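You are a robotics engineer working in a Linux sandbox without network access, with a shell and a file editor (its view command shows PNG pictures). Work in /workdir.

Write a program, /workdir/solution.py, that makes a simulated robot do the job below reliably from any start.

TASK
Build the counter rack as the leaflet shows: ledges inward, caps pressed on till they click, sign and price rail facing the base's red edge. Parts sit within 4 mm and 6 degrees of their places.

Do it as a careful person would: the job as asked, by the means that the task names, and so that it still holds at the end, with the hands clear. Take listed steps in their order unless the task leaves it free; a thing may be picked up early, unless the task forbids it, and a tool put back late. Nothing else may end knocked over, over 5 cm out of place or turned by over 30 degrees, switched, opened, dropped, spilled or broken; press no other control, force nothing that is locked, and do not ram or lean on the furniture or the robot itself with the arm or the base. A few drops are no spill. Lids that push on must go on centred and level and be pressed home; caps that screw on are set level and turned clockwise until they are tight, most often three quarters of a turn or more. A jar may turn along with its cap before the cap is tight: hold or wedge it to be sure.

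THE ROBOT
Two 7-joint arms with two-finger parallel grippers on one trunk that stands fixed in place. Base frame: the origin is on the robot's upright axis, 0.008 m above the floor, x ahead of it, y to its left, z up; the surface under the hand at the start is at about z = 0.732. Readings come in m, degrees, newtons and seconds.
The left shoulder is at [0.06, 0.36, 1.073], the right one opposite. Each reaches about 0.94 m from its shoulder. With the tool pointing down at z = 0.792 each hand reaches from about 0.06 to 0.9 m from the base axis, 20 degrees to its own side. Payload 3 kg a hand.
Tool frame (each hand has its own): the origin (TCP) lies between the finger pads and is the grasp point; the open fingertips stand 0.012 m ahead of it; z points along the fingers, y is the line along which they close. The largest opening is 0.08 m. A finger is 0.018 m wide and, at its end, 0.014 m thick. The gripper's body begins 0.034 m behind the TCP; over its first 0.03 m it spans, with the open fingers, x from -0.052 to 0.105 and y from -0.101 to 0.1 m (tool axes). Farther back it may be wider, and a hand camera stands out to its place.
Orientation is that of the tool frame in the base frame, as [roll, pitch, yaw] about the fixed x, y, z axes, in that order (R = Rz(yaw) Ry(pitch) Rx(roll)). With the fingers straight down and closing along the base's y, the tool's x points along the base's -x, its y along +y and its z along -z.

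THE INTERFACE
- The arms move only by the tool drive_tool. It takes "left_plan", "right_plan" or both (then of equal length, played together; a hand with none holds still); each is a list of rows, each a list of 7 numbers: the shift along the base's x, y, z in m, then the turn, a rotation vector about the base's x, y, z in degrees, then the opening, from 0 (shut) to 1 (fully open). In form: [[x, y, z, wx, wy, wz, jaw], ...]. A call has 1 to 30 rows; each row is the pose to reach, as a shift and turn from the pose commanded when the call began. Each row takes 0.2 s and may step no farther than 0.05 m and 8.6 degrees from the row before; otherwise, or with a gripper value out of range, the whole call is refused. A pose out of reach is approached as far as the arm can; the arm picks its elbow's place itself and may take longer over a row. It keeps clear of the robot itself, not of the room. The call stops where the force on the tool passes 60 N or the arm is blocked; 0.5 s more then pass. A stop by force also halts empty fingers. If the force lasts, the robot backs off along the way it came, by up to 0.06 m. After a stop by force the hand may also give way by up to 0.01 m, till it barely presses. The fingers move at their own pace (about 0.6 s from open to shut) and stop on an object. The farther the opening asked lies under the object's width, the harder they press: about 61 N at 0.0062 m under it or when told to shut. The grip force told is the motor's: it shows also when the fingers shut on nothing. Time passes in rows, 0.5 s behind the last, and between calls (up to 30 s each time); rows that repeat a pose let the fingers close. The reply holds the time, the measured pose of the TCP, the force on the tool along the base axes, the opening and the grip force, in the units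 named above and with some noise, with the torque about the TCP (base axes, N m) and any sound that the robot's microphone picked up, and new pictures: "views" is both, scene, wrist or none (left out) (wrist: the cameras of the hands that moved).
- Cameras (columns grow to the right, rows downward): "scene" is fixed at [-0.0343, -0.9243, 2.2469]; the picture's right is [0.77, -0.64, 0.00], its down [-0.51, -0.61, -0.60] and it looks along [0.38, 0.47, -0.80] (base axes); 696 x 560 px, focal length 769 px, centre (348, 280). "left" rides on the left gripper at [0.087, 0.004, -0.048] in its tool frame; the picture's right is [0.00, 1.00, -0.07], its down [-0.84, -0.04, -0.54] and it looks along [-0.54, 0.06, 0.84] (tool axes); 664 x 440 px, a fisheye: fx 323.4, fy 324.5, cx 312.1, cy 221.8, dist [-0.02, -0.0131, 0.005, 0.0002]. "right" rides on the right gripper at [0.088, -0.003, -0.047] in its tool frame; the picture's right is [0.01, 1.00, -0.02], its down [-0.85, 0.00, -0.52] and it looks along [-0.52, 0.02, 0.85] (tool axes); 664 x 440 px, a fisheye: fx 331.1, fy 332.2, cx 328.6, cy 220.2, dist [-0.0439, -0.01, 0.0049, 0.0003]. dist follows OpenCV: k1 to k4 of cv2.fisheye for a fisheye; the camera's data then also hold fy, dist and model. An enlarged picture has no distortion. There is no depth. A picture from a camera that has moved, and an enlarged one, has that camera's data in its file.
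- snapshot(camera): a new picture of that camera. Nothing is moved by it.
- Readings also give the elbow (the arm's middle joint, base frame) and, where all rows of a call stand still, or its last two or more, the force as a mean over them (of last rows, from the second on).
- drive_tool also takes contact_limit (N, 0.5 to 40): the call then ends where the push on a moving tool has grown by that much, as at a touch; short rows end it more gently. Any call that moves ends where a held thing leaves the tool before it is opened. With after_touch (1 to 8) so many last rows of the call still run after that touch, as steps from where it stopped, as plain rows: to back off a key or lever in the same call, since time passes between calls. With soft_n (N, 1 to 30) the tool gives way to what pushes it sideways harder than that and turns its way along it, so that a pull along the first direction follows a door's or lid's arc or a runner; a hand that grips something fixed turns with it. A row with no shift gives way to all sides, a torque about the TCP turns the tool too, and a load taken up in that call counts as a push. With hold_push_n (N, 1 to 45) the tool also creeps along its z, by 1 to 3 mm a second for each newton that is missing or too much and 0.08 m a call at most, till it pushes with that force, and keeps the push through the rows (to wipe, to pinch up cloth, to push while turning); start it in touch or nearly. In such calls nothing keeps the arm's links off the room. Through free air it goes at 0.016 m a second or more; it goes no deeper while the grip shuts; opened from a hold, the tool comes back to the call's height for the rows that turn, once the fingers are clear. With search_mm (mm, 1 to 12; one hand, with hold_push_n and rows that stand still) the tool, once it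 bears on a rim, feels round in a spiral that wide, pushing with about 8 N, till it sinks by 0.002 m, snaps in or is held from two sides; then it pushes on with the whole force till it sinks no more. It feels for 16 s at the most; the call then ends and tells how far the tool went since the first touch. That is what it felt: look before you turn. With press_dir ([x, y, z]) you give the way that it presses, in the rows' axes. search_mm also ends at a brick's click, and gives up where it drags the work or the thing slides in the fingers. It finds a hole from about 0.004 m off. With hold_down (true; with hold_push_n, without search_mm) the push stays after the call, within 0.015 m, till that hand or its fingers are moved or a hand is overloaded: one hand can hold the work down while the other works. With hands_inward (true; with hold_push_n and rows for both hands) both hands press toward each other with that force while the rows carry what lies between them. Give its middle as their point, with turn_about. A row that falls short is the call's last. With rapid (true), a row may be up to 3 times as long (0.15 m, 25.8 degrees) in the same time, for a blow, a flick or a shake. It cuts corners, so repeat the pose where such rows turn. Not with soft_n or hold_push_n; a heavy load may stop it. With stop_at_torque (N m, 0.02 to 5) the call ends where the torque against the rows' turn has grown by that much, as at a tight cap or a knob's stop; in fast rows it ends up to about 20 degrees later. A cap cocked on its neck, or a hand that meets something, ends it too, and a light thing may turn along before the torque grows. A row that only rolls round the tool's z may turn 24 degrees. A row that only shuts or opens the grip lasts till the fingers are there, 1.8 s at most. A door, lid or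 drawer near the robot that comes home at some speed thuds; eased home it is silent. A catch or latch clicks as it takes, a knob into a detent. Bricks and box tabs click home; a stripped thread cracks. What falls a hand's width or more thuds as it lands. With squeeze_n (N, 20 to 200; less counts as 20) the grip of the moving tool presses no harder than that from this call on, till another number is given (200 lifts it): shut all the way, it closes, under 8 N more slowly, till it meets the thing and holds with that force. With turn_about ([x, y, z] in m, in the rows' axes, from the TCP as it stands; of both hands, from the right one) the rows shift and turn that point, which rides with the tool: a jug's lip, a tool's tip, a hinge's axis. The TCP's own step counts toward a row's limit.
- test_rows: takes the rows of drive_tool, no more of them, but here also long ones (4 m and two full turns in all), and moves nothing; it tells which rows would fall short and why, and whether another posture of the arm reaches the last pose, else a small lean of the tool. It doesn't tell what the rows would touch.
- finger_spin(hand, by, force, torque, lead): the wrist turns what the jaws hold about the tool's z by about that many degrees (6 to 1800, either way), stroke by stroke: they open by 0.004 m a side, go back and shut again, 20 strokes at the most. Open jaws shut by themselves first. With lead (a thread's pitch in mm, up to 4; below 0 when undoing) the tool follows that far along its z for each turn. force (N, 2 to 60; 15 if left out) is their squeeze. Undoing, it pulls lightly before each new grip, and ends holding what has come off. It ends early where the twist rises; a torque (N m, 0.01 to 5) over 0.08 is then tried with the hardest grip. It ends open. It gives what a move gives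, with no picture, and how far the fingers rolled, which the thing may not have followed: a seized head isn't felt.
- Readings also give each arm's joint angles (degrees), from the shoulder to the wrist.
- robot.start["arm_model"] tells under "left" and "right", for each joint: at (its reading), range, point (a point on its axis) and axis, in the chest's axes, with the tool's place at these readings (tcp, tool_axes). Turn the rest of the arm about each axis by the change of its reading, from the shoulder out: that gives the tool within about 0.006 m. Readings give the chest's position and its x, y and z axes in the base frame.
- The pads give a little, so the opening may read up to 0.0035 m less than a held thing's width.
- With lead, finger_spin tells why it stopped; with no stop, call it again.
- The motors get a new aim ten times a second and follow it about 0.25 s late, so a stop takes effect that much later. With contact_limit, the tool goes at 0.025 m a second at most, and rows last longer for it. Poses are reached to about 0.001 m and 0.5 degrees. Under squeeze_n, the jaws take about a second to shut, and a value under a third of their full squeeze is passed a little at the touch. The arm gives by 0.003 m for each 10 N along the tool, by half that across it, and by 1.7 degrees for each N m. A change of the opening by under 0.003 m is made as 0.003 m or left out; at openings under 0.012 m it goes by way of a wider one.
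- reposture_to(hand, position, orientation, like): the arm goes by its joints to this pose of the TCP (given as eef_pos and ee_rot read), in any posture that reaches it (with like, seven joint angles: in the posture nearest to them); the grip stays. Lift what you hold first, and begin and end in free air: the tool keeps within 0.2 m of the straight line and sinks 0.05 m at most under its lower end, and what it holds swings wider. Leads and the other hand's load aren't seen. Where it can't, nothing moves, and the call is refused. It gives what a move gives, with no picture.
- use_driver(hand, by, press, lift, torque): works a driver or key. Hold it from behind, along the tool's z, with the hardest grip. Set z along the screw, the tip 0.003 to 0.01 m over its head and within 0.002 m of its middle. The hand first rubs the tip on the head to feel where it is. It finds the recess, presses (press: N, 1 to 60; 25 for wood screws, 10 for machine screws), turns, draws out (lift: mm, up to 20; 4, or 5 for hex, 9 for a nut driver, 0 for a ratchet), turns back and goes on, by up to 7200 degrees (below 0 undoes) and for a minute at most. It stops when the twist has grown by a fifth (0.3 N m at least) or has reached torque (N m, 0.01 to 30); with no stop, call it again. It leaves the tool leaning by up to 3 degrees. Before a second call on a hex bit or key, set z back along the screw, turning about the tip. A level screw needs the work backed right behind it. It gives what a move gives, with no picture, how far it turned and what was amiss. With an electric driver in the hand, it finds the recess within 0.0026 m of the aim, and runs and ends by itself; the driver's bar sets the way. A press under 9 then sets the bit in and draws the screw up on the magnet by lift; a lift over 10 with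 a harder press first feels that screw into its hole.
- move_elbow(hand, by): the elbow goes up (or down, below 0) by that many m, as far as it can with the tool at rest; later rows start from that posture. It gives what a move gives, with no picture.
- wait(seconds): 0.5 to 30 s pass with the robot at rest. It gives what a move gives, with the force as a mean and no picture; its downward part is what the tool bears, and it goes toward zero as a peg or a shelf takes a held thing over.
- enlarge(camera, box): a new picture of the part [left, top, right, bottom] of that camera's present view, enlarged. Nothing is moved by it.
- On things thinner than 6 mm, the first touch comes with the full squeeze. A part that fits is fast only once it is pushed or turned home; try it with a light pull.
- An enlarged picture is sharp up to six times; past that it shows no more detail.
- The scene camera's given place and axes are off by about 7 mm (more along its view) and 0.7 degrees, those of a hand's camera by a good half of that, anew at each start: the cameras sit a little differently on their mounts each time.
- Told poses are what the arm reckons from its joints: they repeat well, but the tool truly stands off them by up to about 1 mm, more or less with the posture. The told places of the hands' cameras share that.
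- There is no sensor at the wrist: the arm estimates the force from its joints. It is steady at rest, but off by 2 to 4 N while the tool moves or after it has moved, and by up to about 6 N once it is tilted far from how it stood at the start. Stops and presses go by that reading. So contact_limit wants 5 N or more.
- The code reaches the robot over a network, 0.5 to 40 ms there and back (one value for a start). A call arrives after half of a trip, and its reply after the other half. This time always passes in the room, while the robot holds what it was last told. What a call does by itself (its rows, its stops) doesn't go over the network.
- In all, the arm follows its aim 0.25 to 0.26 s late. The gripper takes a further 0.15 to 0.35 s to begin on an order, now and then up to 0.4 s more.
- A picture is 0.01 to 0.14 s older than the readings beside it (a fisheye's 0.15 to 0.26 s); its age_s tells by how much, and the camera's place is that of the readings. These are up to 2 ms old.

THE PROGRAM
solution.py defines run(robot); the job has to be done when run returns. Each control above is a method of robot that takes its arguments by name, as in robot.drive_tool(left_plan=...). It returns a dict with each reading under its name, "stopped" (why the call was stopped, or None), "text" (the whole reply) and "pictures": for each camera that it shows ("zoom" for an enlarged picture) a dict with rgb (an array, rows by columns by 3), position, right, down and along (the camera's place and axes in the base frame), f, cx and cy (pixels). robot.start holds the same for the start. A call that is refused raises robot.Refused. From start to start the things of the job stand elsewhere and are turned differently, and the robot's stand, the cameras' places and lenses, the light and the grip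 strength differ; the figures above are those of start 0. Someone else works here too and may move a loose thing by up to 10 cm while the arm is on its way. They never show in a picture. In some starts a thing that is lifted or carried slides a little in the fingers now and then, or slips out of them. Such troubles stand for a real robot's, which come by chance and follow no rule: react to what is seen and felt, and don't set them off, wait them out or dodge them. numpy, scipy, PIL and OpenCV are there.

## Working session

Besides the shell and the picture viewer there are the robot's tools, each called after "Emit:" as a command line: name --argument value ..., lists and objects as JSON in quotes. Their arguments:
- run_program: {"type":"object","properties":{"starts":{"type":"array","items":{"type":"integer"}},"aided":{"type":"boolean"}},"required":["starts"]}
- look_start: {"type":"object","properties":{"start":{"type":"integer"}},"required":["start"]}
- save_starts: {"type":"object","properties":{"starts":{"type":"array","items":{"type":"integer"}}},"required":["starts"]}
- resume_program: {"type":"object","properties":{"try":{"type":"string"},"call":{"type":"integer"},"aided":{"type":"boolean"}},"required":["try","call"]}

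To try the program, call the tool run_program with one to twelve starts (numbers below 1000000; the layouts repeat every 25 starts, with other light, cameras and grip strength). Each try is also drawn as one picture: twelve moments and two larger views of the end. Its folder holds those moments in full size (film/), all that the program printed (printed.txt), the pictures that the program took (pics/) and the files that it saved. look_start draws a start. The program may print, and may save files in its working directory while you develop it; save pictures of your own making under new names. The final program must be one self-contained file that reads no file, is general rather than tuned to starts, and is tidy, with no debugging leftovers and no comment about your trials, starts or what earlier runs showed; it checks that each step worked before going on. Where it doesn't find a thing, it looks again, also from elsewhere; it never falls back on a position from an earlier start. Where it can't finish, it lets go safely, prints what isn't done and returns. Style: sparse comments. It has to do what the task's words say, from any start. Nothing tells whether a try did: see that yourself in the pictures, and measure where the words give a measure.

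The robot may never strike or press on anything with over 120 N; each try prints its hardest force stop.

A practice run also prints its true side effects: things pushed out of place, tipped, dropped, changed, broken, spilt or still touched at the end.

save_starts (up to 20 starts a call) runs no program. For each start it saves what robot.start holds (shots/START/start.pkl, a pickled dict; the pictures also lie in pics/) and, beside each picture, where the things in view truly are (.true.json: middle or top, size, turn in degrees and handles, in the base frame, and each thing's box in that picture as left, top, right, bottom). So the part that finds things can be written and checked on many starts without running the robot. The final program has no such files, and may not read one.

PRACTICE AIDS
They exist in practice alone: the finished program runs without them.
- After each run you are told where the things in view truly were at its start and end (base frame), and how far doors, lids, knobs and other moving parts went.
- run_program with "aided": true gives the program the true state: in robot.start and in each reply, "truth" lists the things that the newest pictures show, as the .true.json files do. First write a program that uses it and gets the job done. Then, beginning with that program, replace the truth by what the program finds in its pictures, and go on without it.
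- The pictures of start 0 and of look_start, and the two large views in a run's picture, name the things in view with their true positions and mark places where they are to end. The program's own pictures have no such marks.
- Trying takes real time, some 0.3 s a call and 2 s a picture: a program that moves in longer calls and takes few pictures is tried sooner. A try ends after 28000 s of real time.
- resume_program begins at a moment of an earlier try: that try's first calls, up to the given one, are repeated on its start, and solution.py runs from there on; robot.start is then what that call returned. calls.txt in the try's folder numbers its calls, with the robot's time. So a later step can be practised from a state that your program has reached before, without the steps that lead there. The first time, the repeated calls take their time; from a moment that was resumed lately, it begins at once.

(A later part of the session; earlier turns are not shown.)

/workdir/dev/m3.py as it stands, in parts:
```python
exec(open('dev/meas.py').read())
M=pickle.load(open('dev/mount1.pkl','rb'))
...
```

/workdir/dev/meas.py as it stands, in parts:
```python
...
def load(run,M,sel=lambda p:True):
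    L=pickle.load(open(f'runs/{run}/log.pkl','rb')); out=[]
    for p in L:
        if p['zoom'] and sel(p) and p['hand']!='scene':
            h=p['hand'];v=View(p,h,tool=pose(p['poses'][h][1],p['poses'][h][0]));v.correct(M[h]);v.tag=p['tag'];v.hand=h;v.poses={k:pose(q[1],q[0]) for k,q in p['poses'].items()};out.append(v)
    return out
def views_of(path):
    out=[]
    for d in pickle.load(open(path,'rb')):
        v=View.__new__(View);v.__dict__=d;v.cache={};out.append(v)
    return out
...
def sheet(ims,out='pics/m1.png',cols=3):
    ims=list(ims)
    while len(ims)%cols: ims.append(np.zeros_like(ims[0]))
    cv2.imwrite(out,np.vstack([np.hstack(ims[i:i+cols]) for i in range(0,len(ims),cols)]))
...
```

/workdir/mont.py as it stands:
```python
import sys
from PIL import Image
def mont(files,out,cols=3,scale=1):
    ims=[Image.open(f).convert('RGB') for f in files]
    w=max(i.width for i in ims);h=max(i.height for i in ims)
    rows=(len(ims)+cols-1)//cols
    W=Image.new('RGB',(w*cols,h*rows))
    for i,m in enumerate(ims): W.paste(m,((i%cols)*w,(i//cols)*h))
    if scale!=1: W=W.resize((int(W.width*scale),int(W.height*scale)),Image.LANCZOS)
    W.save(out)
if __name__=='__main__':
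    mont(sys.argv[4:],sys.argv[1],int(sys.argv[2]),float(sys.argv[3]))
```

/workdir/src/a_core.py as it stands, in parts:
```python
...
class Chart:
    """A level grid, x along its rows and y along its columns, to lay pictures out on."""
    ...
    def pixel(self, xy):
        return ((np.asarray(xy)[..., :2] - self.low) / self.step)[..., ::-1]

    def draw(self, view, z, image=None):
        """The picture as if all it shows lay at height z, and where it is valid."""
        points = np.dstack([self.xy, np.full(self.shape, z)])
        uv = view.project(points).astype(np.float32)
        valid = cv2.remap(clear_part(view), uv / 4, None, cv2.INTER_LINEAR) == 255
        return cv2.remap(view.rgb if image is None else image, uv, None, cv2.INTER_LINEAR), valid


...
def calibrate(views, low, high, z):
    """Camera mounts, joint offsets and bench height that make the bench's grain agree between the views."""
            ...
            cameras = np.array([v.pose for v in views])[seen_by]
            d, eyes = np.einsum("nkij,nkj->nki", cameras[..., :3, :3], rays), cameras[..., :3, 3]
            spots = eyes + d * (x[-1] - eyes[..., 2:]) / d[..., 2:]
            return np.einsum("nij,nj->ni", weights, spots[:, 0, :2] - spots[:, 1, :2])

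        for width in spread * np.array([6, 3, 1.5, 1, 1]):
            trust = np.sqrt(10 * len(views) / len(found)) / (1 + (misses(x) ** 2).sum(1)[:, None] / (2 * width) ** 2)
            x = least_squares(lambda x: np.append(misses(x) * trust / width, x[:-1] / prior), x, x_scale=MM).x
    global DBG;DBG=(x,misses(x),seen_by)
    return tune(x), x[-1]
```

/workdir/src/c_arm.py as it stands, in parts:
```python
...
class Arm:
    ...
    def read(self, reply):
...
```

Emit:
run_program --starts '[26,2,3,4,5,6,7,8,9,10,11]' --aided true

```text
start 26: the program ran to its end; ended at 73 s after 52 calls; force stops 0; side effects: none; picture: runs/009_start26/film.png
truly, at the start (base frame, m): shelf board middle [0.671, 0.491, 0.763], turned 7.0 degrees; yellow header sign middle [0.936, 0.374, 0.796], turned 70.0 degrees; green price rail middle [0.89, 0.391, 0.777], turned 70.0 degrees; shelf board middle [0.641, 0.312, 0.763], turned 6.0 degrees; counter rack base middle [0.756, 0.088, 0.767], turned -68.0 degrees; long beam middle [0.624, 0.005, 0.758], turned -85.0 degrees; long beam middle [0.556, 0.02, 0.758], turned -85.0 degrees; short beam middle [0.815, -0.075, 0.758], turned 9.0 degrees; short beam middle [0.805, -0.118, 0.758], turned 2.0 degrees; short beam middle [0.823, -0.171, 0.758], turned 5.0 degrees; long beam middle [0.661, -0.244, 0.758], turned -93.0 degrees; long beam middle [0.606, -0.217, 0.758], turned -77.0 degrees; short beam middle [0.83, -0.216, 0.758], turned 23.0 degrees; rack post middle [0.846, -0.262, 0.843], turned 117.0 degrees; rack post middle [0.799, -0.286, 0.843], turned 27.0 degrees; rack post middle [0.881, -0.311, 0.843], turned 27.0 degrees
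truly, at the end (base frame, m): shelf board middle [0.671, 0.491, 0.763], turned 7.0 degrees; yellow header sign middle [0.936, 0.374, 0.796], turned 70.0 degrees; green price rail middle [0.89, 0.391, 0.777], turned 70.0 degrees; shelf board middle [0.641, 0.312, 0.763], turned 6.0 degrees; counter rack base middle [0.756, 0.088, 0.767], turned -68.0 degrees; long beam middle [0.624, 0.005, 0.758], turned -85.0 degrees; long beam middle [0.556, 0.02, 0.758], turned -85.0 degrees; short beam middle [0.815, -0.075, 0.758], turned 9.0 degrees; short beam middle [0.805, -0.118, 0.758], turned 2.0 degrees; short beam middle [0.823, -0.171, 0.758], turned 5.0 degrees; long beam middle [0.661, -0.244, 0.758], turned -93.0 degrees; long beam middle [0.606, -0.217, 0.758], turned -77.0 degrees; short beam middle [0.83, -0.216, 0.758], turned 23.0 degrees; rack post middle [0.846, -0.262, 0.843], turned 117.0 degrees; rack post middle [0.799, -0.286, 0.843], turned 27.0 degrees; rack post middle [0.881, -0.311, 0.843], turned 27.0 degrees

start 2: the program ran to its end; ended at 75 s after 52 calls; force stops 0; side effects: none; picture: runs/009_start2/film.png
truly, at the start (base frame, m): shelf board middle [0.624, 0.457, 0.753], turned -9.0 degrees; yellow header sign middle [0.882, 0.363, 0.785], turned 57.0 degrees; green price rail middle [0.841, 0.389, 0.766], turned 57.0 degrees; shelf board middle [0.655, 0.269, 0.753], turned 5.0 degrees; counter rack base middle [0.752, 0.038, 0.756], turned -76.0 degrees; long beam middle [0.626, 0.003, 0.748], turned -78.0 degrees; long beam middle [0.556, 0.076, 0.748], turned -93.0 degrees; short beam middle [0.81, -0.122, 0.748], turned -2.0 degrees; short beam middle [0.786, -0.167, 0.748], turned 7.0 degrees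; short beam middle [0.827, -0.221, 0.748], turned 7.0 degrees; long beam middle [0.619, -0.276, 0.748], turned -95.0 degrees; long beam middle [0.579, -0.251, 0.748], turned -91.0 degrees; short beam middle [0.801, -0.275, 0.748], turned 15.0 degrees; rack post middle [0.882, -0.322, 0.831], turned 89.0 degrees; rack post middle [0.83, -0.321, 0.831], turned -1.0 degrees; rack post middle [0.891, -0.38, 0.831], turned -4.0 degrees
truly, at the end (base frame, m): shelf board middle [0.624, 0.457, 0.753], turned -9.0 degrees; yellow header sign middle [0.882, 0.363, 0.785], turned 57.0 degrees; green price rail middle [0.841, 0.389, 0.766], turned 57.0 degrees; shelf board middle [0.655, 0.269, 0.753], turned 5.0 degrees; counter rack base middle [0.752, 0.038, 0.756], turned -76.0 degrees; long beam middle [0.626, 0.003, 0.748], turned -78.0 degrees; long beam middle [0.556, 0.076, 0.748], turned -93.0 degrees; short beam middle [0.81, -0.122, 0.748], turned -2.0 degrees; short beam middle [0.786, -0.167, 0.748], turned 7.0 degrees; short beam middle [0.827, -0.221, 0.748], turned 7.0 degrees; long beam middle [0.619, -0.276, 0.748], turned -95.0 degrees; long beam middle [0.579, -0.251, 0.748], turned -91.0 degrees; short beam middle [0.801, -0.275, 0.748], turned 15.0 degrees; rack post middle [0.882, -0.322, 0.831], turned 89.0 degrees; rack post middle [0.83, -0.321, 0.831], turned -1.0 degrees; rack post middle [0.891, -0.38, 0.831], turned -4.0 degrees

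start 3: the program ran to its end; ended at 76 s after 52 calls; force stops 0; side effects: none; picture: runs/009_start3/film.png
truly, at the start (base frame, m): shelf board middle [0.66, 0.443, 0.754], turned 2.0 degrees; yellow header sign middle [0.875, 0.352, 0.787], turned -89.0 degrees; green price rail middle [0.826, 0.351, 0.767], turned -89.0 degrees; shelf board middle [0.672, 0.265, 0.754], turned 1.0 degrees; counter rack base middle [0.776, 0.047, 0.758], turned -90.0 degrees; long beam middle [0.582, 0.04, 0.749], turned -88.0 degrees; long beam middle [0.629, 0.053, 0.749], turned -91.0 degrees; short beam middle [0.817, -0.123, 0.749], turned -11.0 degrees; short beam middle [0.789, -0.193, 0.749], turned -4.0 degrees; short beam middle [0.817, -0.242, 0.749], turned -15.0 degrees; long beam middle [0.608, -0.228, 0.749], turned -91.0 degrees; long beam middle [0.564, -0.192, 0.749], turned -88.0 degrees; short beam middle [0.769, -0.297, 0.749], turned -4.0 degrees; rack post middle [0.846, -0.367, 0.834], turned 74.0 degrees; rack post middle [0.795, -0.353, 0.834], turned -16.0 degrees; rack post middle [0.839, -0.427, 0.834], turned -16.0 degrees
truly, at the end (base frame, m): shelf board middle [0.66, 0.443, 0.754], turned 2.0 degrees; yellow header sign middle [0.875, 0.352, 0.787], turned -89.0 degrees; green price rail middle [0.826, 0.351, 0.767], turned -89.0 degrees; shelf board middle [0.672, 0.265, 0.754], turned 1.0 degrees; counter rack base middle [0.776, 0.047, 0.758], turned -90.0 degrees; long beam middle [0.582, 0.04, 0.749], turned -88.0 degrees; long beam middle [0.629, 0.053, 0.749], turned -91.0 degrees; short beam middle [0.817, -0.123, 0.749], turned -11.0 degrees; short beam middle [0.789, -0.193, 0.749], turned -4.0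 degrees; short beam middle [0.817, -0.242, 0.749], turned -15.0 degrees; long beam middle [0.608, -0.228, 0.749], turned -91.0 degrees; long beam middle [0.564, -0.192, 0.749], turned -88.0 degrees; short beam middle [0.769, -0.297, 0.749], turned -4.0 degrees; rack post middle [0.846, -0.367, 0.834], turned 74.0 degrees; rack post middle [0.795, -0.353, 0.834], turned -16.0 degrees; rack post middle [0.839, -0.427, 0.834], turned -16.0 degrees

start 4: the program ran to its end; ended at 75 s after 52 calls; force stops 0; side effects: none; picture: runs/009_start4/film.png
truly, at the start (base frame, m): shelf board middle [0.655, 0.434, 0.754], turned -3.0 degrees; yellow header sign middle [0.865, 0.342, 0.788], turned -91.0 degrees; green price rail middle [0.814, 0.343, 0.768], turned -91.0 degrees; shelf board middle [0.658, 0.274, 0.754], turned 6.0 degrees; counter rack base middle [0.761, 0.046, 0.757], turned -85.0 degrees; long beam middle [0.627, 0.077, 0.748], turned -81.0 degrees; long beam middle [0.565, 0.087, 0.748], turned -80.0 degrees; short beam middle [0.79, -0.135, 0.748], turned -4.0 degrees; short beam middle [0.819, -0.173, 0.748], turned 2.0 degrees; short beam middle [0.81, -0.21, 0.748], turned 2.0 degrees; long beam middle [0.644, -0.293, 0.748], turned -90.0 degrees; long beam middle [0.582, -0.295, 0.748], turned -99.0 degrees; short beam middle [0.848, -0.253, 0.748], turned 4.0 degrees; rack post middle [0.89, -0.324, 0.836], turned 92.0 degrees; rack post middle [0.835, -0.326, 0.836], turned 2.0 degrees; rack post middle [0.903, -0.384, 0.836], turned 2.0 degrees
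truly, at the end (base frame, m): shelf board middle [0.655, 0.434, 0.754], turned -3.0 degrees; yellow header sign middle [0.865, 0.342, 0.788], turned -91.0 degrees; green price rail middle [0.814, 0.343, 0.768], turned -91.0 degrees; shelf board middle [0.658, 0.274, 0.754], turned 6.0 degrees; counter rack base middle [0.761, 0.046, 0.757], turned -85.0 degrees; long beam middle [0.627, 0.077, 0.748], turned -81.0 degrees; long beam middle [0.565, 0.087, 0.748], turned -80.0 degrees; short beam middle [0.79, -0.135, 0.748], turned -4.0 degrees; short beam middle [0.819, -0.173, 0.748], turned 2.0 degrees; short beam middle [0.81, -0.21, 0.748], turned 2.0 degrees; long beam middle [0.644, -0.293, 0.748], turned -90.0 degrees; long beam middle [0.582, -0.295, 0.748], turned -99.0 degrees; short beam middle [0.848, -0.253, 0.748], turned 4.0 degrees; rack post middle [0.89, -0.324, 0.836], turned 92.0 degrees; rack post middle [0.835, -0.326, 0.836], turned 2.0 degrees; rack post middle [0.903, -0.384, 0.836], turned 2.0 degrees

start 5: the program ran to its end; ended at 73 s after 52 calls; force stops 0; side effects: none; picture: runs/009_start5/film.png
truly, at the start (base frame, m): shelf board middle [0.639, 0.488, 0.766], turned -7.0 degrees; yellow header sign middle [0.85, 0.403, 0.8], turned 97.0 degrees; green price rail middle [0.799, 0.396, 0.78], turned 97.0 degrees; shelf board middle [0.659, 0.297, 0.766], turned 5.0 degrees; counter rack base middle [0.805, 0.087, 0.77], turned -83.0 degrees; long beam middle [0.62, 0.014, 0.76], turned -98.0 degrees; long beam middle [0.56, 0.014, 0.76], turned -87.0 degrees; short beam middle [0.842, -0.097, 0.76], turned -1.0 degrees; short beam middle [0.832, -0.149, 0.76], turned 9.0 degrees; short beam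 middle [0.851, -0.189, 0.76], turned 17.0 degrees; long beam middle [0.673, -0.216, 0.76], turned -84.0 degrees; long beam middle [0.596, -0.219, 0.76], turned -93.0 degrees; short beam middle [0.862, -0.243, 0.76], turned 11.0 degrees; rack post middle [0.845, -0.334, 0.848], turned 114.0 degrees; rack post middle [0.795, -0.356, 0.848], turned 24.0 degrees; rack post middle [0.88, -0.385, 0.848], turned 24.0 degrees
truly, at the end (base frame, m): shelf board middle [0.639, 0.488, 0.766], turned -7.0 degrees; yellow header sign middle [0.85, 0.403, 0.8], turned 97.0 degrees; green price rail middle [0.799, 0.396, 0.78], turned 97.0 degrees; shelf board middle [0.659, 0.297, 0.766], turned 5.0 degrees; counter rack base middle [0.805, 0.087, 0.77], turned -83.0 degrees; long beam middle [0.62, 0.014, 0.76], turned -98.0 degrees; long beam middle [0.56, 0.014, 0.76], turned -87.0 degrees; short beam middle [0.842, -0.097, 0.76], turned -1.0 degrees; short beam middle [0.832, -0.149, 0.76], turned 9.0 degrees; short beam middle [0.851, -0.189, 0.76], turned 17.0 degrees; long beam middle [0.673, -0.216, 0.76], turned -84.0 degrees; long beam middle [0.596, -0.219, 0.76], turned -93.0 degrees; short beam middle [0.862, -0.243, 0.76], turned 11.0 degrees; rack post middle [0.845, -0.334, 0.848], turned 114.0 degrees; rack post middle [0.795, -0.356, 0.848], turned 24.0 degrees; rack post middle [0.88, -0.385, 0.848], turned 24.0 degrees

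start 6: the program ran to its end; ended at 73 s after 52 calls; force stops 0; side effects: none; picture: runs/009_start6/film.png
truly, at the start (base frame, m): shelf board middle [0.648, 0.441, 0.759], turned 9.0 degrees; yellow header sign middle [0.856, 0.337, 0.792], turned 94.0 degrees; green price rail middle [0.807, 0.333, 0.772], turned -86.0 degrees; shelf board middle [0.665, 0.275, 0.759], turned 2.0 degrees; counter rack base middle [0.749, 0.031, 0.762], turned -82.0 degrees; long beam middle [0.617, 0.008, 0.753], turned -87.0 degrees; long beam middle [0.565, 0.086, 0.753], turned -93.0 degrees; short beam middle [0.877, -0.131, 0.753], turned -6.0 degrees; short beam middle [0.82, -0.182, 0.753], turned 13.0 degrees; short beam middle [0.856, -0.22, 0.753], turned 3.0 degrees; long beam middle [0.655, -0.221, 0.753], turned -87.0 degrees; long beam middle [0.59, -0.285, 0.753], turned -101.0 degrees; short beam middle [0.821, -0.277, 0.753], turned 6.0 degrees; rack post middle [0.832, -0.343, 0.839], turned 86.0 degrees; rack post middle [0.779, -0.339, 0.839], turned -4.0 degrees; rack post middle [0.837, -0.403, 0.839], turned 0.0 degrees
truly, at the end (base frame, m): shelf board middle [0.648, 0.441, 0.759], turned 9.0 degrees; yellow header sign middle [0.856, 0.337, 0.792], turned 94.0 degrees; green price rail middle [0.807, 0.333, 0.772], turned -86.0 degrees; shelf board middle [0.665, 0.275, 0.759], turned 2.0 degrees; counter rack base middle [0.749, 0.031, 0.762], turned -82.0 degrees; long beam middle [0.617, 0.008, 0.753], turned -87.0 degrees; long beam middle [0.565, 0.086, 0.753], turned -93.0 degrees; short beam middle [0.877, -0.131, 0.753], turned -6.0 degrees; short beam middle [0.82, -0.182, 0.753], turned 13.0 degrees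; short beam middle [0.856, -0.22, 0.753], turned 3.0 degrees; long beam middle [0.655, -0.221, 0.753], turned -87.0 degrees; long beam middle [0.59, -0.285, 0.753], turned -101.0 degrees; short beam middle [0.821, -0.277, 0.753], turned 6.0 degrees; rack post middle [0.832, -0.343, 0.839], turned 86.0 degrees; rack post middle [0.779, -0.339, 0.839], turned -4.0 degrees; rack post middle [0.837, -0.403, 0.839], turned 0.0 degrees

start 7: the program ran to its end; ended at 75 s after 52 calls; force stops 0; side effects: none; picture: runs/009_start7/film.png
truly, at the start (base frame, m): shelf board middle [0.694, 0.421, 0.761], turned -24.0 degrees; yellow header sign middle [0.916, 0.283, 0.793], turned -83.0 degrees; green price rail middle [0.868, 0.277, 0.774], turned -83.0 degrees; shelf board middle [0.678, 0.199, 0.761], turned 3.0 degrees; counter rack base middle [0.785, -0.031, 0.764], turned -82.0 degrees; long beam middle [0.614, 0.006, 0.755], turned -92.0 degrees; long beam middle [0.568, -0.047, 0.755], turned -91.0 degrees; short beam middle [0.796, -0.203, 0.755], turned 17.0 degrees; short beam middle [0.794, -0.253, 0.755], turned 2.0 degrees; short beam middle [0.782, -0.295, 0.755], turned -1.0 degrees; long beam middle [0.643, -0.311, 0.755], turned -80.0 degrees; long beam middle [0.579, -0.281, 0.755], turned -92.0 degrees; short beam middle [0.822, -0.359, 0.755], turned 2.0 degrees; rack post middle [0.79, -0.413, 0.839], turned 125.0 degrees; rack post middle [0.747, -0.443, 0.839], turned 35.0 degrees; rack post middle [0.832, -0.455, 0.839], turned 30.0 degrees
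truly, at the end (base frame, m): shelf board middle [0.694, 0.421, 0.761], turned -24.0 degrees; yellow header sign middle [0.916, 0.283, 0.793], turned -83.0 degrees; green price rail middle [0.868, 0.277, 0.774], turned -83.0 degrees; shelf board middle [0.678, 0.199, 0.761], turned 3.0 degrees; counter rack base middle [0.785, -0.031, 0.764], turned -82.0 degrees; long beam middle [0.614, 0.006, 0.755], turned -92.0 degrees; long beam middle [0.568, -0.047, 0.755], turned -91.0 degrees; short beam middle [0.796, -0.203, 0.755], turned 17.0 degrees; short beam middle [0.794, -0.253, 0.755], turned 2.0 degrees; short beam middle [0.782, -0.295, 0.755], turned -1.0 degrees; long beam middle [0.643, -0.311, 0.755], turned -80.0 degrees; long beam middle [0.579, -0.281, 0.755], turned -92.0 degrees; short beam middle [0.822, -0.359, 0.755], turned 2.0 degrees; rack post middle [0.79, -0.413, 0.839], turned 125.0 degrees; rack post middle [0.747, -0.443, 0.839], turned 35.0 degrees; rack post middle [0.832, -0.455, 0.839], turned 30.0 degrees

start 8: the program ran to its end; ended at 72 s after 52 calls; force stops 0; side effects: none; picture: runs/009_start8/film.png
truly, at the start (base frame, m): shelf board middle [0.687, 0.369, 0.754], turned 15.0 degrees; yellow header sign middle [0.909, 0.225, 0.786], turned 91.0 degrees; green price rail middle [0.862, 0.224, 0.767], turned 91.0 degrees; shelf board middle [0.659, 0.194, 0.754], turned 0.0 degrees; counter rack base middle [0.782, -0.029, 0.758], turned -94.0 degrees; long beam middle [0.648, -0.057, 0.749], turned -94.0 degrees; long beam middle [0.568, -0.065, 0.749], turned -88.0 degrees; short beam middle [0.747, -0.185, 0.749], turned 0.0 degrees; short beam middle [0.773, -0.245, 0.749], turned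 2.0 degrees; short beam middle [0.76, -0.324, 0.749], turned -12.0 degrees; long beam middle [0.623, -0.331, 0.749], turned -100.0 degrees; long beam middle [0.569, -0.344, 0.749], turned -98.0 degrees; short beam middle [0.888, -0.309, 0.749], turned 1.0 degrees; rack post middle [0.815, -0.445, 0.831], turned 71.0 degrees; rack post middle [0.767, -0.428, 0.831], turned -19.0 degrees; rack post middle [0.805, -0.501, 0.831], turned -15.0 degrees
truly, at the end (base frame, m): shelf board middle [0.687, 0.369, 0.754], turned 15.0 degrees; yellow header sign middle [0.909, 0.225, 0.786], turned 91.0 degrees; green price rail middle [0.862, 0.224, 0.767], turned 91.0 degrees; shelf board middle [0.659, 0.194, 0.754], turned 0.0 degrees; counter rack base middle [0.782, -0.029, 0.758], turned -94.0 degrees; long beam middle [0.648, -0.057, 0.749], turned -94.0 degrees; long beam middle [0.568, -0.065, 0.749], turned -88.0 degrees; short beam middle [0.747, -0.185, 0.749], turned 0.0 degrees; short beam middle [0.773, -0.245, 0.749], turned 2.0 degrees; short beam middle [0.76, -0.324, 0.749], turned -12.0 degrees; long beam middle [0.623, -0.331, 0.749], turned -100.0 degrees; long beam middle [0.569, -0.344, 0.749], turned -98.0 degrees; short beam middle [0.888, -0.309, 0.749], turned 1.0 degrees; rack post middle [0.815, -0.445, 0.831], turned 71.0 degrees; rack post middle [0.767, -0.428, 0.831], turned -19.0 degrees; rack post middle [0.805, -0.501, 0.831], turned -15.0 degrees

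start 9: the program ran to its end; ended at 72 s after 52 calls; force stops 0; side effects: none; picture: runs/009_start9/film.png
truly, at the start (base frame, m): shelf board middle [0.677, 0.39, 0.757], turned 4.0 degrees; yellow header sign middle [0.914, 0.327, 0.791], turned -89.0 degrees; green price rail middle [0.863, 0.326, 0.771], turned 91.0 degrees; shelf board middle [0.692, 0.226, 0.757], turned -3.0 degrees; counter rack base middle [0.753, -0.01, 0.761], turned -90.0 degrees; long beam middle [0.614, -0.017, 0.752], turned -99.0 degrees; long beam middle [0.571, -0.031, 0.752], turned -95.0 degrees; short beam middle [0.806, -0.182, 0.752], turned -4.0 degrees; short beam middle [0.799, -0.232, 0.752], turned -5.0 degrees; short beam middle [0.818, -0.283, 0.752], turned 0.0 degrees; long beam middle [0.658, -0.333, 0.752], turned -87.0 degrees; long beam middle [0.603, -0.248, 0.752], turned -107.0 degrees; short beam middle [0.824, -0.325, 0.752], turned -8.0 degrees; rack post middle [0.819, -0.386, 0.84], turned 127.0 degrees; rack post middle [0.775, -0.42, 0.84], turned 37.0 degrees; rack post middle [0.864, -0.429, 0.84], turned 37.0 degrees
truly, at the end (base frame, m): shelf board middle [0.677, 0.39, 0.757], turned 4.0 degrees; yellow header sign middle [0.914, 0.327, 0.791], turned -89.0 degrees; green price rail middle [0.863, 0.326, 0.771], turned 91.0 degrees; shelf board middle [0.692, 0.226, 0.757], turned -3.0 degrees; counter rack base middle [0.753, -0.01, 0.761], turned -90.0 degrees; long beam middle [0.614, -0.017, 0.752], turned -99.0 degrees; long beam middle [0.571, -0.031, 0.752], turned -95.0 degrees; short beam middle [0.806, -0.182, 0.752], turned -4.0 degrees; short beam middle [0.799, -0.232, 0.752], turned -5.0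 degrees; short beam middle [0.818, -0.283, 0.752], turned 0.0 degrees; long beam middle [0.658, -0.333, 0.752], turned -87.0 degrees; long beam middle [0.603, -0.248, 0.752], turned -107.0 degrees; short beam middle [0.824, -0.325, 0.752], turned -8.0 degrees; rack post middle [0.819, -0.386, 0.84], turned 127.0 degrees; rack post middle [0.775, -0.42, 0.84], turned 37.0 degrees; rack post middle [0.864, -0.429, 0.84], turned 37.0 degrees

start 10: the program ran to its end; ended at 75 s after 52 calls; force stops 0; side effects: none; picture: runs/009_start10/film.png
truly, at the start (base frame, m): shelf board middle [0.735, 0.407, 0.754], turned -20.0 degrees; yellow header sign middle [0.942, 0.259, 0.786], turned -122.0 degrees; green price rail middle [0.901, 0.285, 0.767], turned -122.0 degrees; shelf board middle [0.701, 0.227, 0.754], turned -1.0 degrees; counter rack base middle [0.756, -0.037, 0.757], turned -83.0 degrees; long beam middle [0.612, -0.009, 0.748], turned -91.0 degrees; long beam middle [0.569, -0.045, 0.748], turned -92.0 degrees; short beam middle [0.805, -0.194, 0.748], turned 2.0 degrees; short beam middle [0.797, -0.226, 0.748], turned 2.0 degrees; short beam middle [0.779, -0.281, 0.748], turned 15.0 degrees; long beam middle [0.64, -0.281, 0.748], turned -100.0 degrees; long beam middle [0.564, -0.336, 0.748], turned -89.0 degrees; short beam middle [0.837, -0.318, 0.748], turned 5.0 degrees; rack post middle [0.817, -0.386, 0.832], turned 90.0 degrees; rack post middle [0.764, -0.386, 0.832], turned 0.0 degrees; rack post middle [0.826, -0.444, 0.832], turned 0.0 degrees
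truly, at the end (base frame, m): shelf board middle [0.735, 0.407, 0.754], turned -20.0 degrees; yellow header sign middle [0.942, 0.259, 0.786], turned -122.0 degrees; green price rail middle [0.901, 0.285, 0.767], turned -122.0 degrees; shelf board middle [0.701, 0.227, 0.754], turned -1.0 degrees; counter rack base middle [0.756, -0.037, 0.757], turned -83.0 degrees; long beam middle [0.612, -0.009, 0.748], turned -91.0 degrees; long beam middle [0.569, -0.045, 0.748], turned -92.0 degrees; short beam middle [0.805, -0.194, 0.748], turned 2.0 degrees; short beam middle [0.797, -0.226, 0.748], turned 2.0 degrees; short beam middle [0.779, -0.281, 0.748], turned 15.0 degrees; long beam middle [0.64, -0.281, 0.748], turned -100.0 degrees; long beam middle [0.564, -0.336, 0.748], turned -89.0 degrees; short beam middle [0.837, -0.318, 0.748], turned 5.0 degrees; rack post middle [0.817, -0.386, 0.832], turned 90.0 degrees; rack post middle [0.764, -0.386, 0.832], turned 0.0 degrees; rack post middle [0.826, -0.444, 0.832], turned 0.0 degrees

start 11: the program ran to its end; ended at 72 s after 52 calls; force stops 0; side effects: none; picture: runs/009_start11/film.png
truly, at the start (base frame, m): shelf board middle [0.718, 0.4, 0.765], turned -42.0 degrees; yellow header sign middle [0.931, 0.237, 0.799], turned 108.0 degrees; green price rail middle [0.883, 0.221, 0.779], turned 108.0 degrees; shelf board middle [0.672, 0.209, 0.765], turned -8.0 degrees; counter rack base middle [0.767, -0.049, 0.769], turned -87.0 degrees; long beam middle [0.613, -0.114, 0.76], turned -103.0 degrees; long beam middle [0.574, 0.006, 0.76], turned -85.0 degrees; short beam middle [0.783, -0.226, 0.76], turned 10.0 degrees; short beam middle [0.772, -0.287, 0.76], turned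 -11.0 degrees; short beam middle [0.767, -0.331, 0.76], turned 3.0 degrees; long beam middle [0.587, -0.369, 0.76], turned -95.0 degrees; long beam middle [0.534, -0.336, 0.76], turned -101.0 degrees; short beam middle [0.791, -0.368, 0.76], turned 2.0 degrees; rack post middle [0.845, -0.427, 0.847], turned 106.0 degrees; rack post middle [0.793, -0.442, 0.847], turned 16.0 degrees; rack post middle [0.872, -0.483, 0.847], turned 16.0 degrees
truly, at the end (base frame, m): shelf board middle [0.718, 0.4, 0.765], turned -42.0 degrees; yellow header sign middle [0.931, 0.237, 0.799], turned 108.0 degrees; green price rail middle [0.883, 0.221, 0.779], turned 108.0 degrees; shelf board middle [0.672, 0.209, 0.765], turned -8.0 degrees; counter rack base middle [0.767, -0.049, 0.769], turned -87.0 degrees; long beam middle [0.613, -0.114, 0.76], turned -103.0 degrees; long beam middle [0.574, 0.006, 0.76], turned -85.0 degrees; short beam middle [0.783, -0.226, 0.76], turned 10.0 degrees; short beam middle [0.772, -0.287, 0.76], turned -11.0 degrees; short beam middle [0.767, -0.331, 0.76], turned 3.0 degrees; long beam middle [0.587, -0.369, 0.76], turned -95.0 degrees; long beam middle [0.534, -0.336, 0.76], turned -101.0 degrees; short beam middle [0.791, -0.368, 0.76], turned 2.0 degrees; rack post middle [0.845, -0.427, 0.847], turned 106.0 degrees; rack post middle [0.793, -0.442, 0.847], turned 16.0 degrees; rack post middle [0.872, -0.483, 0.847], turned 16.0 degrees
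```

```bash
cd /workdir && mkdir -p data && cat > dev/t_cal.py <<'E'
exec(open('dev/meas.py').read())
import glob
ims=[]
for s in [0,26,2,3,4,5,6,7,8,9,10,11]:
    d=glob.glob(f'runs/00[89]_start{s}')[0]
    A=views_of(d+'/views.pkl');W=A[:-1]
    t=time.time();e,z=calibrate(W,(.44,-.7),(1.0,.6),.74);x,m,sb=DBG
    tr=pickle.load(open(d+'/start.pkl','rb'))['truth']
    print(s,'%.1fs'%(time.time()-t),'z %.2f'%(z*1e3),min(q['foot_top_z'][0] for q in tr),len(m),np.percentile(np.linalg.norm(m,axis=1),[50,90])*1e3,x[:3]*1e3,x[13:16]*1e3)
    for v in A: v.cache={}
    pickle.dump(dict(views=[v.__dict__ for v in A],z=z,errors=e,truth=tr),open(f'data/{s}.pkl','wb'))
    ch=Chart((.42,-.95),(1.2,.75),.0026)
    L=[ch.draw(v,z) for v in W]
    S=np.ma.array([a for a,_ in L],mask=[np.repeat(~b[...,None],3,2) for _,b in L])
    ims.append(np.ma.median(S,axis=0).filled(0).astype(np.uint8)[::-1,::-1,::-1])
sheet(ims,'pics/a.png',3)
E
python3 dev/t_cal.py
```

```text
0 6.8s z 732.24 0.732 7542 [0.14 0.39] [-2.74  1.2   8.41] [ 4.13 -1.96 -5.2 ]
26 7.6s z 745.83 0.746 9768 [0.15 0.51] [ 0.79  2.98 -0.93] [ 1.93 -2.01  1.73]
2 8.6s z 737.29 0.736 9708 [0.19 0.87] [-7.79  1.3   0.17] [ 2.08  0.31 -0.4 ]
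3 7.7s z 736.86 0.737 7983 [0.14 0.57] [-6.2   5.68 -0.98] [-1.11 -0.83 -4.56]
4 8.0s z 736.04 0.736 8686 [0.16 1.09] [ 0.22 -2.57 -5.86] [ 0.89 -3.96  2.9 ]
5 7.1s z 748.22 0.748 8965 [0.15 0.53] [1.84 1.33 5.15] [ 4.41 -2.58  8.27]
6 7.5s z 741.80 0.741 8383 [0.17 0.6 ] [-0.56 -1.93 -1.66] [ 0.09 -1.95  3.39]
7 8.6s z 743.34 0.744 9210 [0.14 1.18] [-0.34  6.02  1.77] [ 0.06  1.84 -1.29]
8 8.2s z 738.66 0.738 10768 [0.17 0.51] [ 1.9  -2.16  2.18] [ 0.53 -0.28  9.33]
9 5.9s z 739.80 0.739 6125 [0.17 0.4 ] [-1.99 -0.83 -0.4 ] [2.23 4.19 0.16]
10 9.1s z 736.92 0.737 10076 [0.19 0.95] [-0.57  1.56  0.65] [ 0.31 -2.69  2.37]
11 7.3s z 747.57 0.747 7344 [0.17 0.76] [-0.06 -0.56  0.46] [ 3.41 -3.11  1.72]
```

View /workdir/pics/a.png

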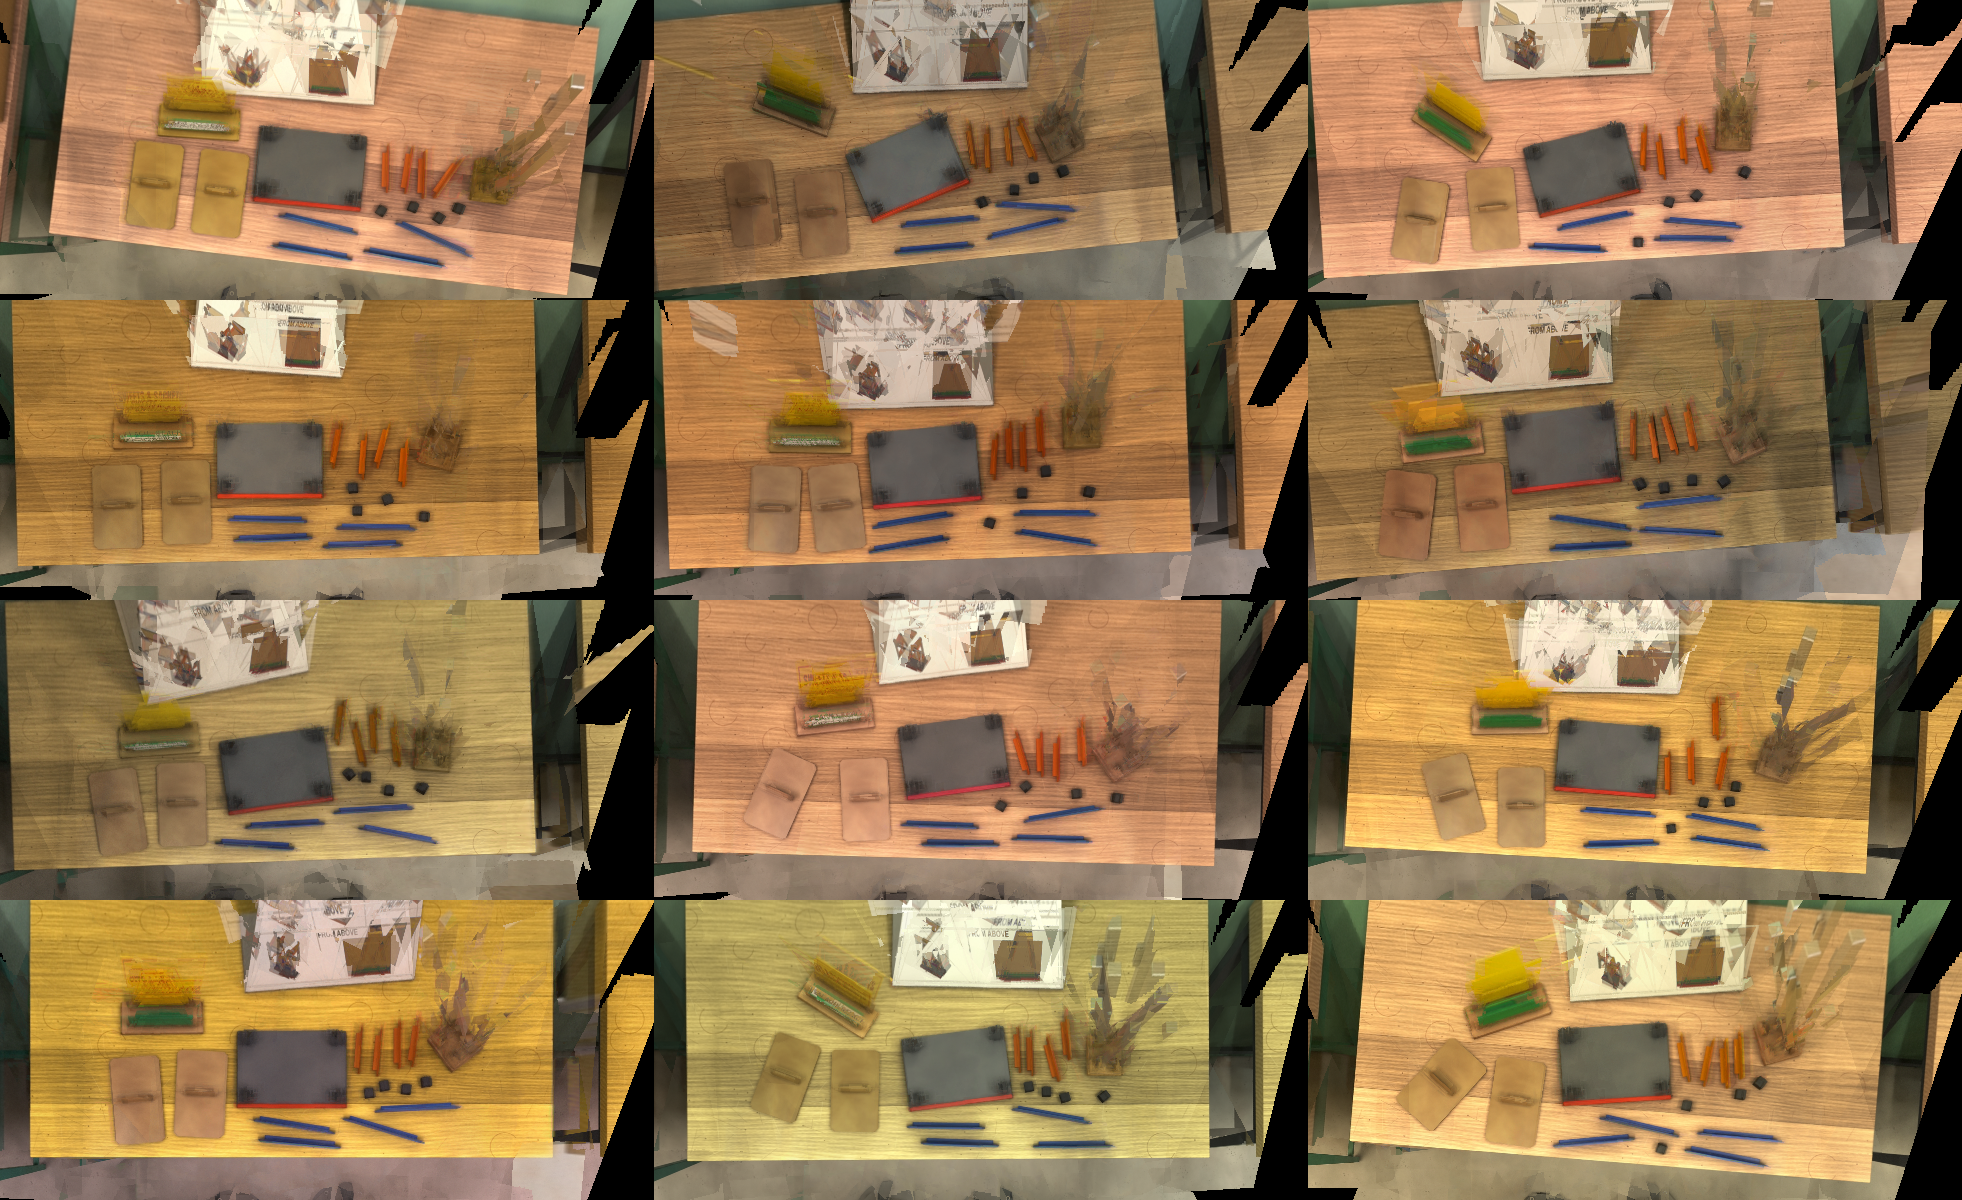

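```bash
cd /workdir && sed -i 's/DBG=(x,misses(x),seen_by)/DBG=(x,misses(x),seen_by,places,weights,rays)/' src/a_core.py && cat > dev/t.py <<'E'
exec(open('dev/meas.py').read())
import glob
ims=[]
for s in [2,7,9]:
    d=glob.glob(f'runs/00[89]_start{s}')[0]
    W=views_of(d+'/views.pkl')[:-1]
    e,z=calibrate(W,(.44,-.7),(1.0,.6),.74);x,m,sb,pl,w,rays=DBG
    n=np.linalg.norm(m,axis=1)*1e3
    print(s,z,np.array([np.median(n[(sb==i).any(1)]) for i in range(len(W))]))
    print(np.array([np.percentile(n[(sb==i).any(1)],80) for i in range(len(W))]))
    for k in x[:-1].reshape(2,-1): print('  ',k[:3]*1e3,np.degrees(k[3:6]),np.degrees(k[6:])*100)
    ch=Chart((.42,-.75),(1.05,.65),.0022)
    im=np.full(ch.shape+(3,),255,np.uint8)
    for p,k in zip(ch.pixel(pl[:,0])+np.random.randn(len(pl),2)*2,n): cv2.circle(im,tuple(p.astype(int)),1,(0,0,255) if k>.8 else (0,160,0) if k<.3 else (0,200,255),-1)
    ims.append(im[::-1,::-1])
    print(W[0].f,W[0].c,W[8].f,W[8].c)
sheet(ims,'pics/a.png',3)
E
python3 dev/t.py
```

```text
2 0.737286853916566 [0.16 0.2  0.13 0.17 0.13 0.18 0.23 0.13 0.29 0.25 0.2  0.14 0.34 0.32 0.21 0.27]
[0.28 0.35 0.23 0.35 0.24 0.3  0.39 0.21 1.31 0.83 0.46 0.28 0.84 0.81 0.63 0.82]
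   [-7.79  1.3   0.17] [ 0.16 -0.81  0.03] [ 5.11 -1.85  3.13 -0.8  -5.67  2.56 -0.39]
   [ 2.08  0.31 -0.4 ] [-0.24 -0.31 -0.27] [-2.98 -2.96  2.89  3.08  2.1  -0.59  0.01]
[395.3 395.3] [333.85 334.15] [424.1 424.1] [333.45 333.45]
7 0.7433370787666037 [0.1  0.14 0.12 0.16 0.12 0.1  0.14 0.1  0.14 0.17 0.15 0.15 0.14 0.23 0.14 0.18]
[0.17 0.23 0.27 0.47 0.23 0.2  0.27 0.18 1.32 0.86 0.63 0.47 0.7  1.03 0.7  1.  ]
   [-0.34  6.02  1.77] [-0.22 -0.07 -0.19] [ 0.73 -1.49  0.53  0.15 -0.33 -0.27  0.04]
   [ 0.06  1.84 -1.29] [ 0.22 -0.09 -0.19] [-4.99 -2.85 -2.49 -2.77 -0.33  0.73 -0.14]
[421. 421.] [333.15 333.75] [421. 421.] [333.45 333.45]
9 0.7398036728748933 [0.13 0.15 0.15 0.22 0.19 0.18 0.16 0.15 0.25 0.19 0.17 0.19 0.15 0.23 0.2  0.27]
[0.22 0.28 0.26 0.35 0.34 0.3  0.25 0.23 0.46 0.35 0.32 0.3  0.28 0.36 0.31 0.46]
   [-1.99 -0.83 -0.4 ] [0.12 0.05 0.16] [-3.98 -1.46 -0.87  0.33  2.45 -1.23 -0.07]
   [2.23 4.19 0.16] [-0.41  0.18 -0.13] [-6.5  -6.72  6.37 -0.04 -6.53  2.39 -0.05]
[386.7 386.7] [333.35 333.35] [384.6 384.6] [334.15 334.75]
```

View /workdir/pics/a.png

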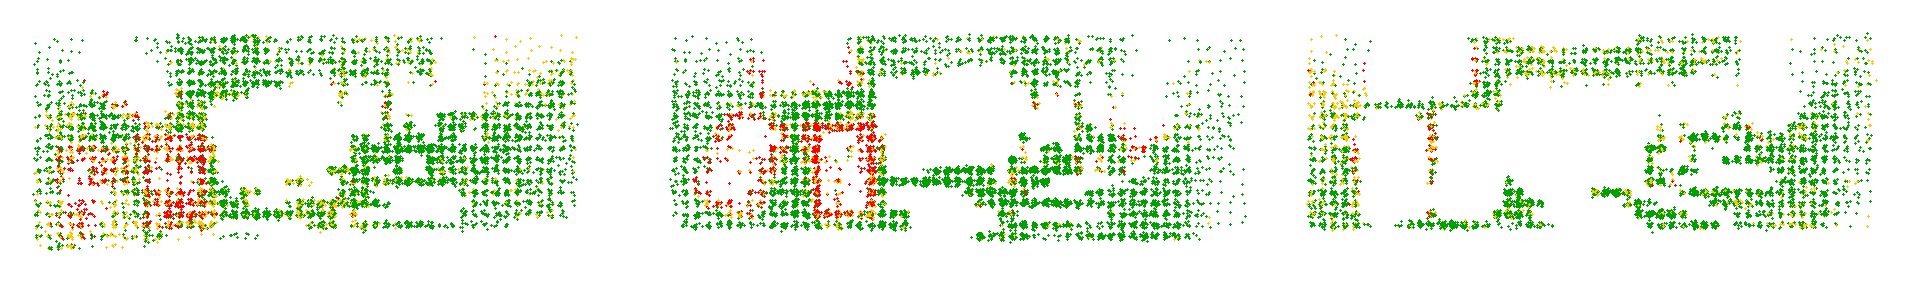

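```bash
cd /workdir && grep -v "^right\|^left" runs/007_start1/printed.txt | cut -c1-80 | head -34; python3 - <<'E'
import pickle,numpy as np
s=pickle.load(open('/workdir/shots/1/start.pkl','rb'))
for f in ('a_core','b_fit','c_arm'): exec(open(f'/workdir/src/{f}.py').read())
class R: start=s
a=Arm(R,'right');print(a.upper,a.fore,a.crank,a.neck,a.shoulder,s['arm_model']['right']['range'])
E
python3 mont.py pics/a.png 3 0.8 $(ls runs/005_start1/pics/*_zoom.png | tail -7 | head -6)
```

```text
arrive [-0.5   0.    0.4  -0.2   0.1   0.18]
 trim [ 0.3  -0.2  -0.6   0.2  -0.2   0.03]
 trim [ 0.2   0.    0.2   0.2  -0.2   0.03]
 trim [ 0.2   0.    0.2  -0.2   0.1  -0.42]
 down [ 0.4   0.3   0.1  -0.2   0.1  -0.42]
 down [ 0.5   0.2  -0.2  -0.2   0.1  -0.42]
 down [ 0.3   0.3   0.   -0.2   0.1  -0.42]
 down [ 0.2  -0.1  -0.2  -0.2   0.1  -0.42]
 down+trim [-0.7   0.7   0.4  -0.2   0.1   0.08]
 down+trim [ 0.4  -0.3  -0.5   0.2  -0.2   0.13]
 down+trim [ 0.   -0.5   0.3  -0.    0.49  0.11]
 down+trim [ 0.    0.    0.1   0.2  -0.2   0.03]
 rest [ 0.1  -0.1   0.    0.2  -0.2   0.03]
 rest [ 0.1  -0.1   0.    0.2  -0.2   0.03]
 rest [ 0.1  -0.1   0.    0.2  -0.2   0.03]
arrive [-0.2 -0.2 -0.4 -0.1  0.1 -0.4]
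 trim [ 0.3  0.7  0.6 -0.1 -0.   0.3]
 trim [-0.1 -0.  -0.1 -0.1  0.  -0.3]
 trim [-0.4 -0.1  0.   0.1  0.   0.1]
 down [-0.4 -0.  -0.6  0.1 -0.1  0.1]
 down [-0.2  0.2 -0.7  0.1  0.   0.1]
 down [-0.2 -0.   0.   0.1  0.   0.1]
 down [-0.3 -0.  -0.5  0.2 -0.1  0.1]
 down+trim [-0.2  0.1  0.4  0.2 -0.1  0.1]
 down+trim [ 0.8 -0.4  0.3 -0.3  0.2  0.1]
 down+trim [-0.4  0.4 -0.9  0.1  0.   0.1]
 down+trim [ 0.4 -0.1  0.7  0.2 -0.1  0.1]
 rest [ 0.3 -0.1  0.7  0.1 -0.1  0.1]
 rest [ 0.3 -0.1  0.6  0.1 -0.1  0.1]
 rest [ 0.3 -0.1  0.6  0.1 -0.1  0.1]
80.40805625915527                                                               
0.32655587577013523 0.392779887468796 0.08811322261726673 0.20699999999999985 [ 0.0599 -0.3599  1.0731] [[-164.0, 164.0], [-99.0, 99.0], [-164.0, 164.0], [6.0, 174.0], [-164.0, 164.0], [-33.0, 179.0], [-209.0, 119.0]]
```

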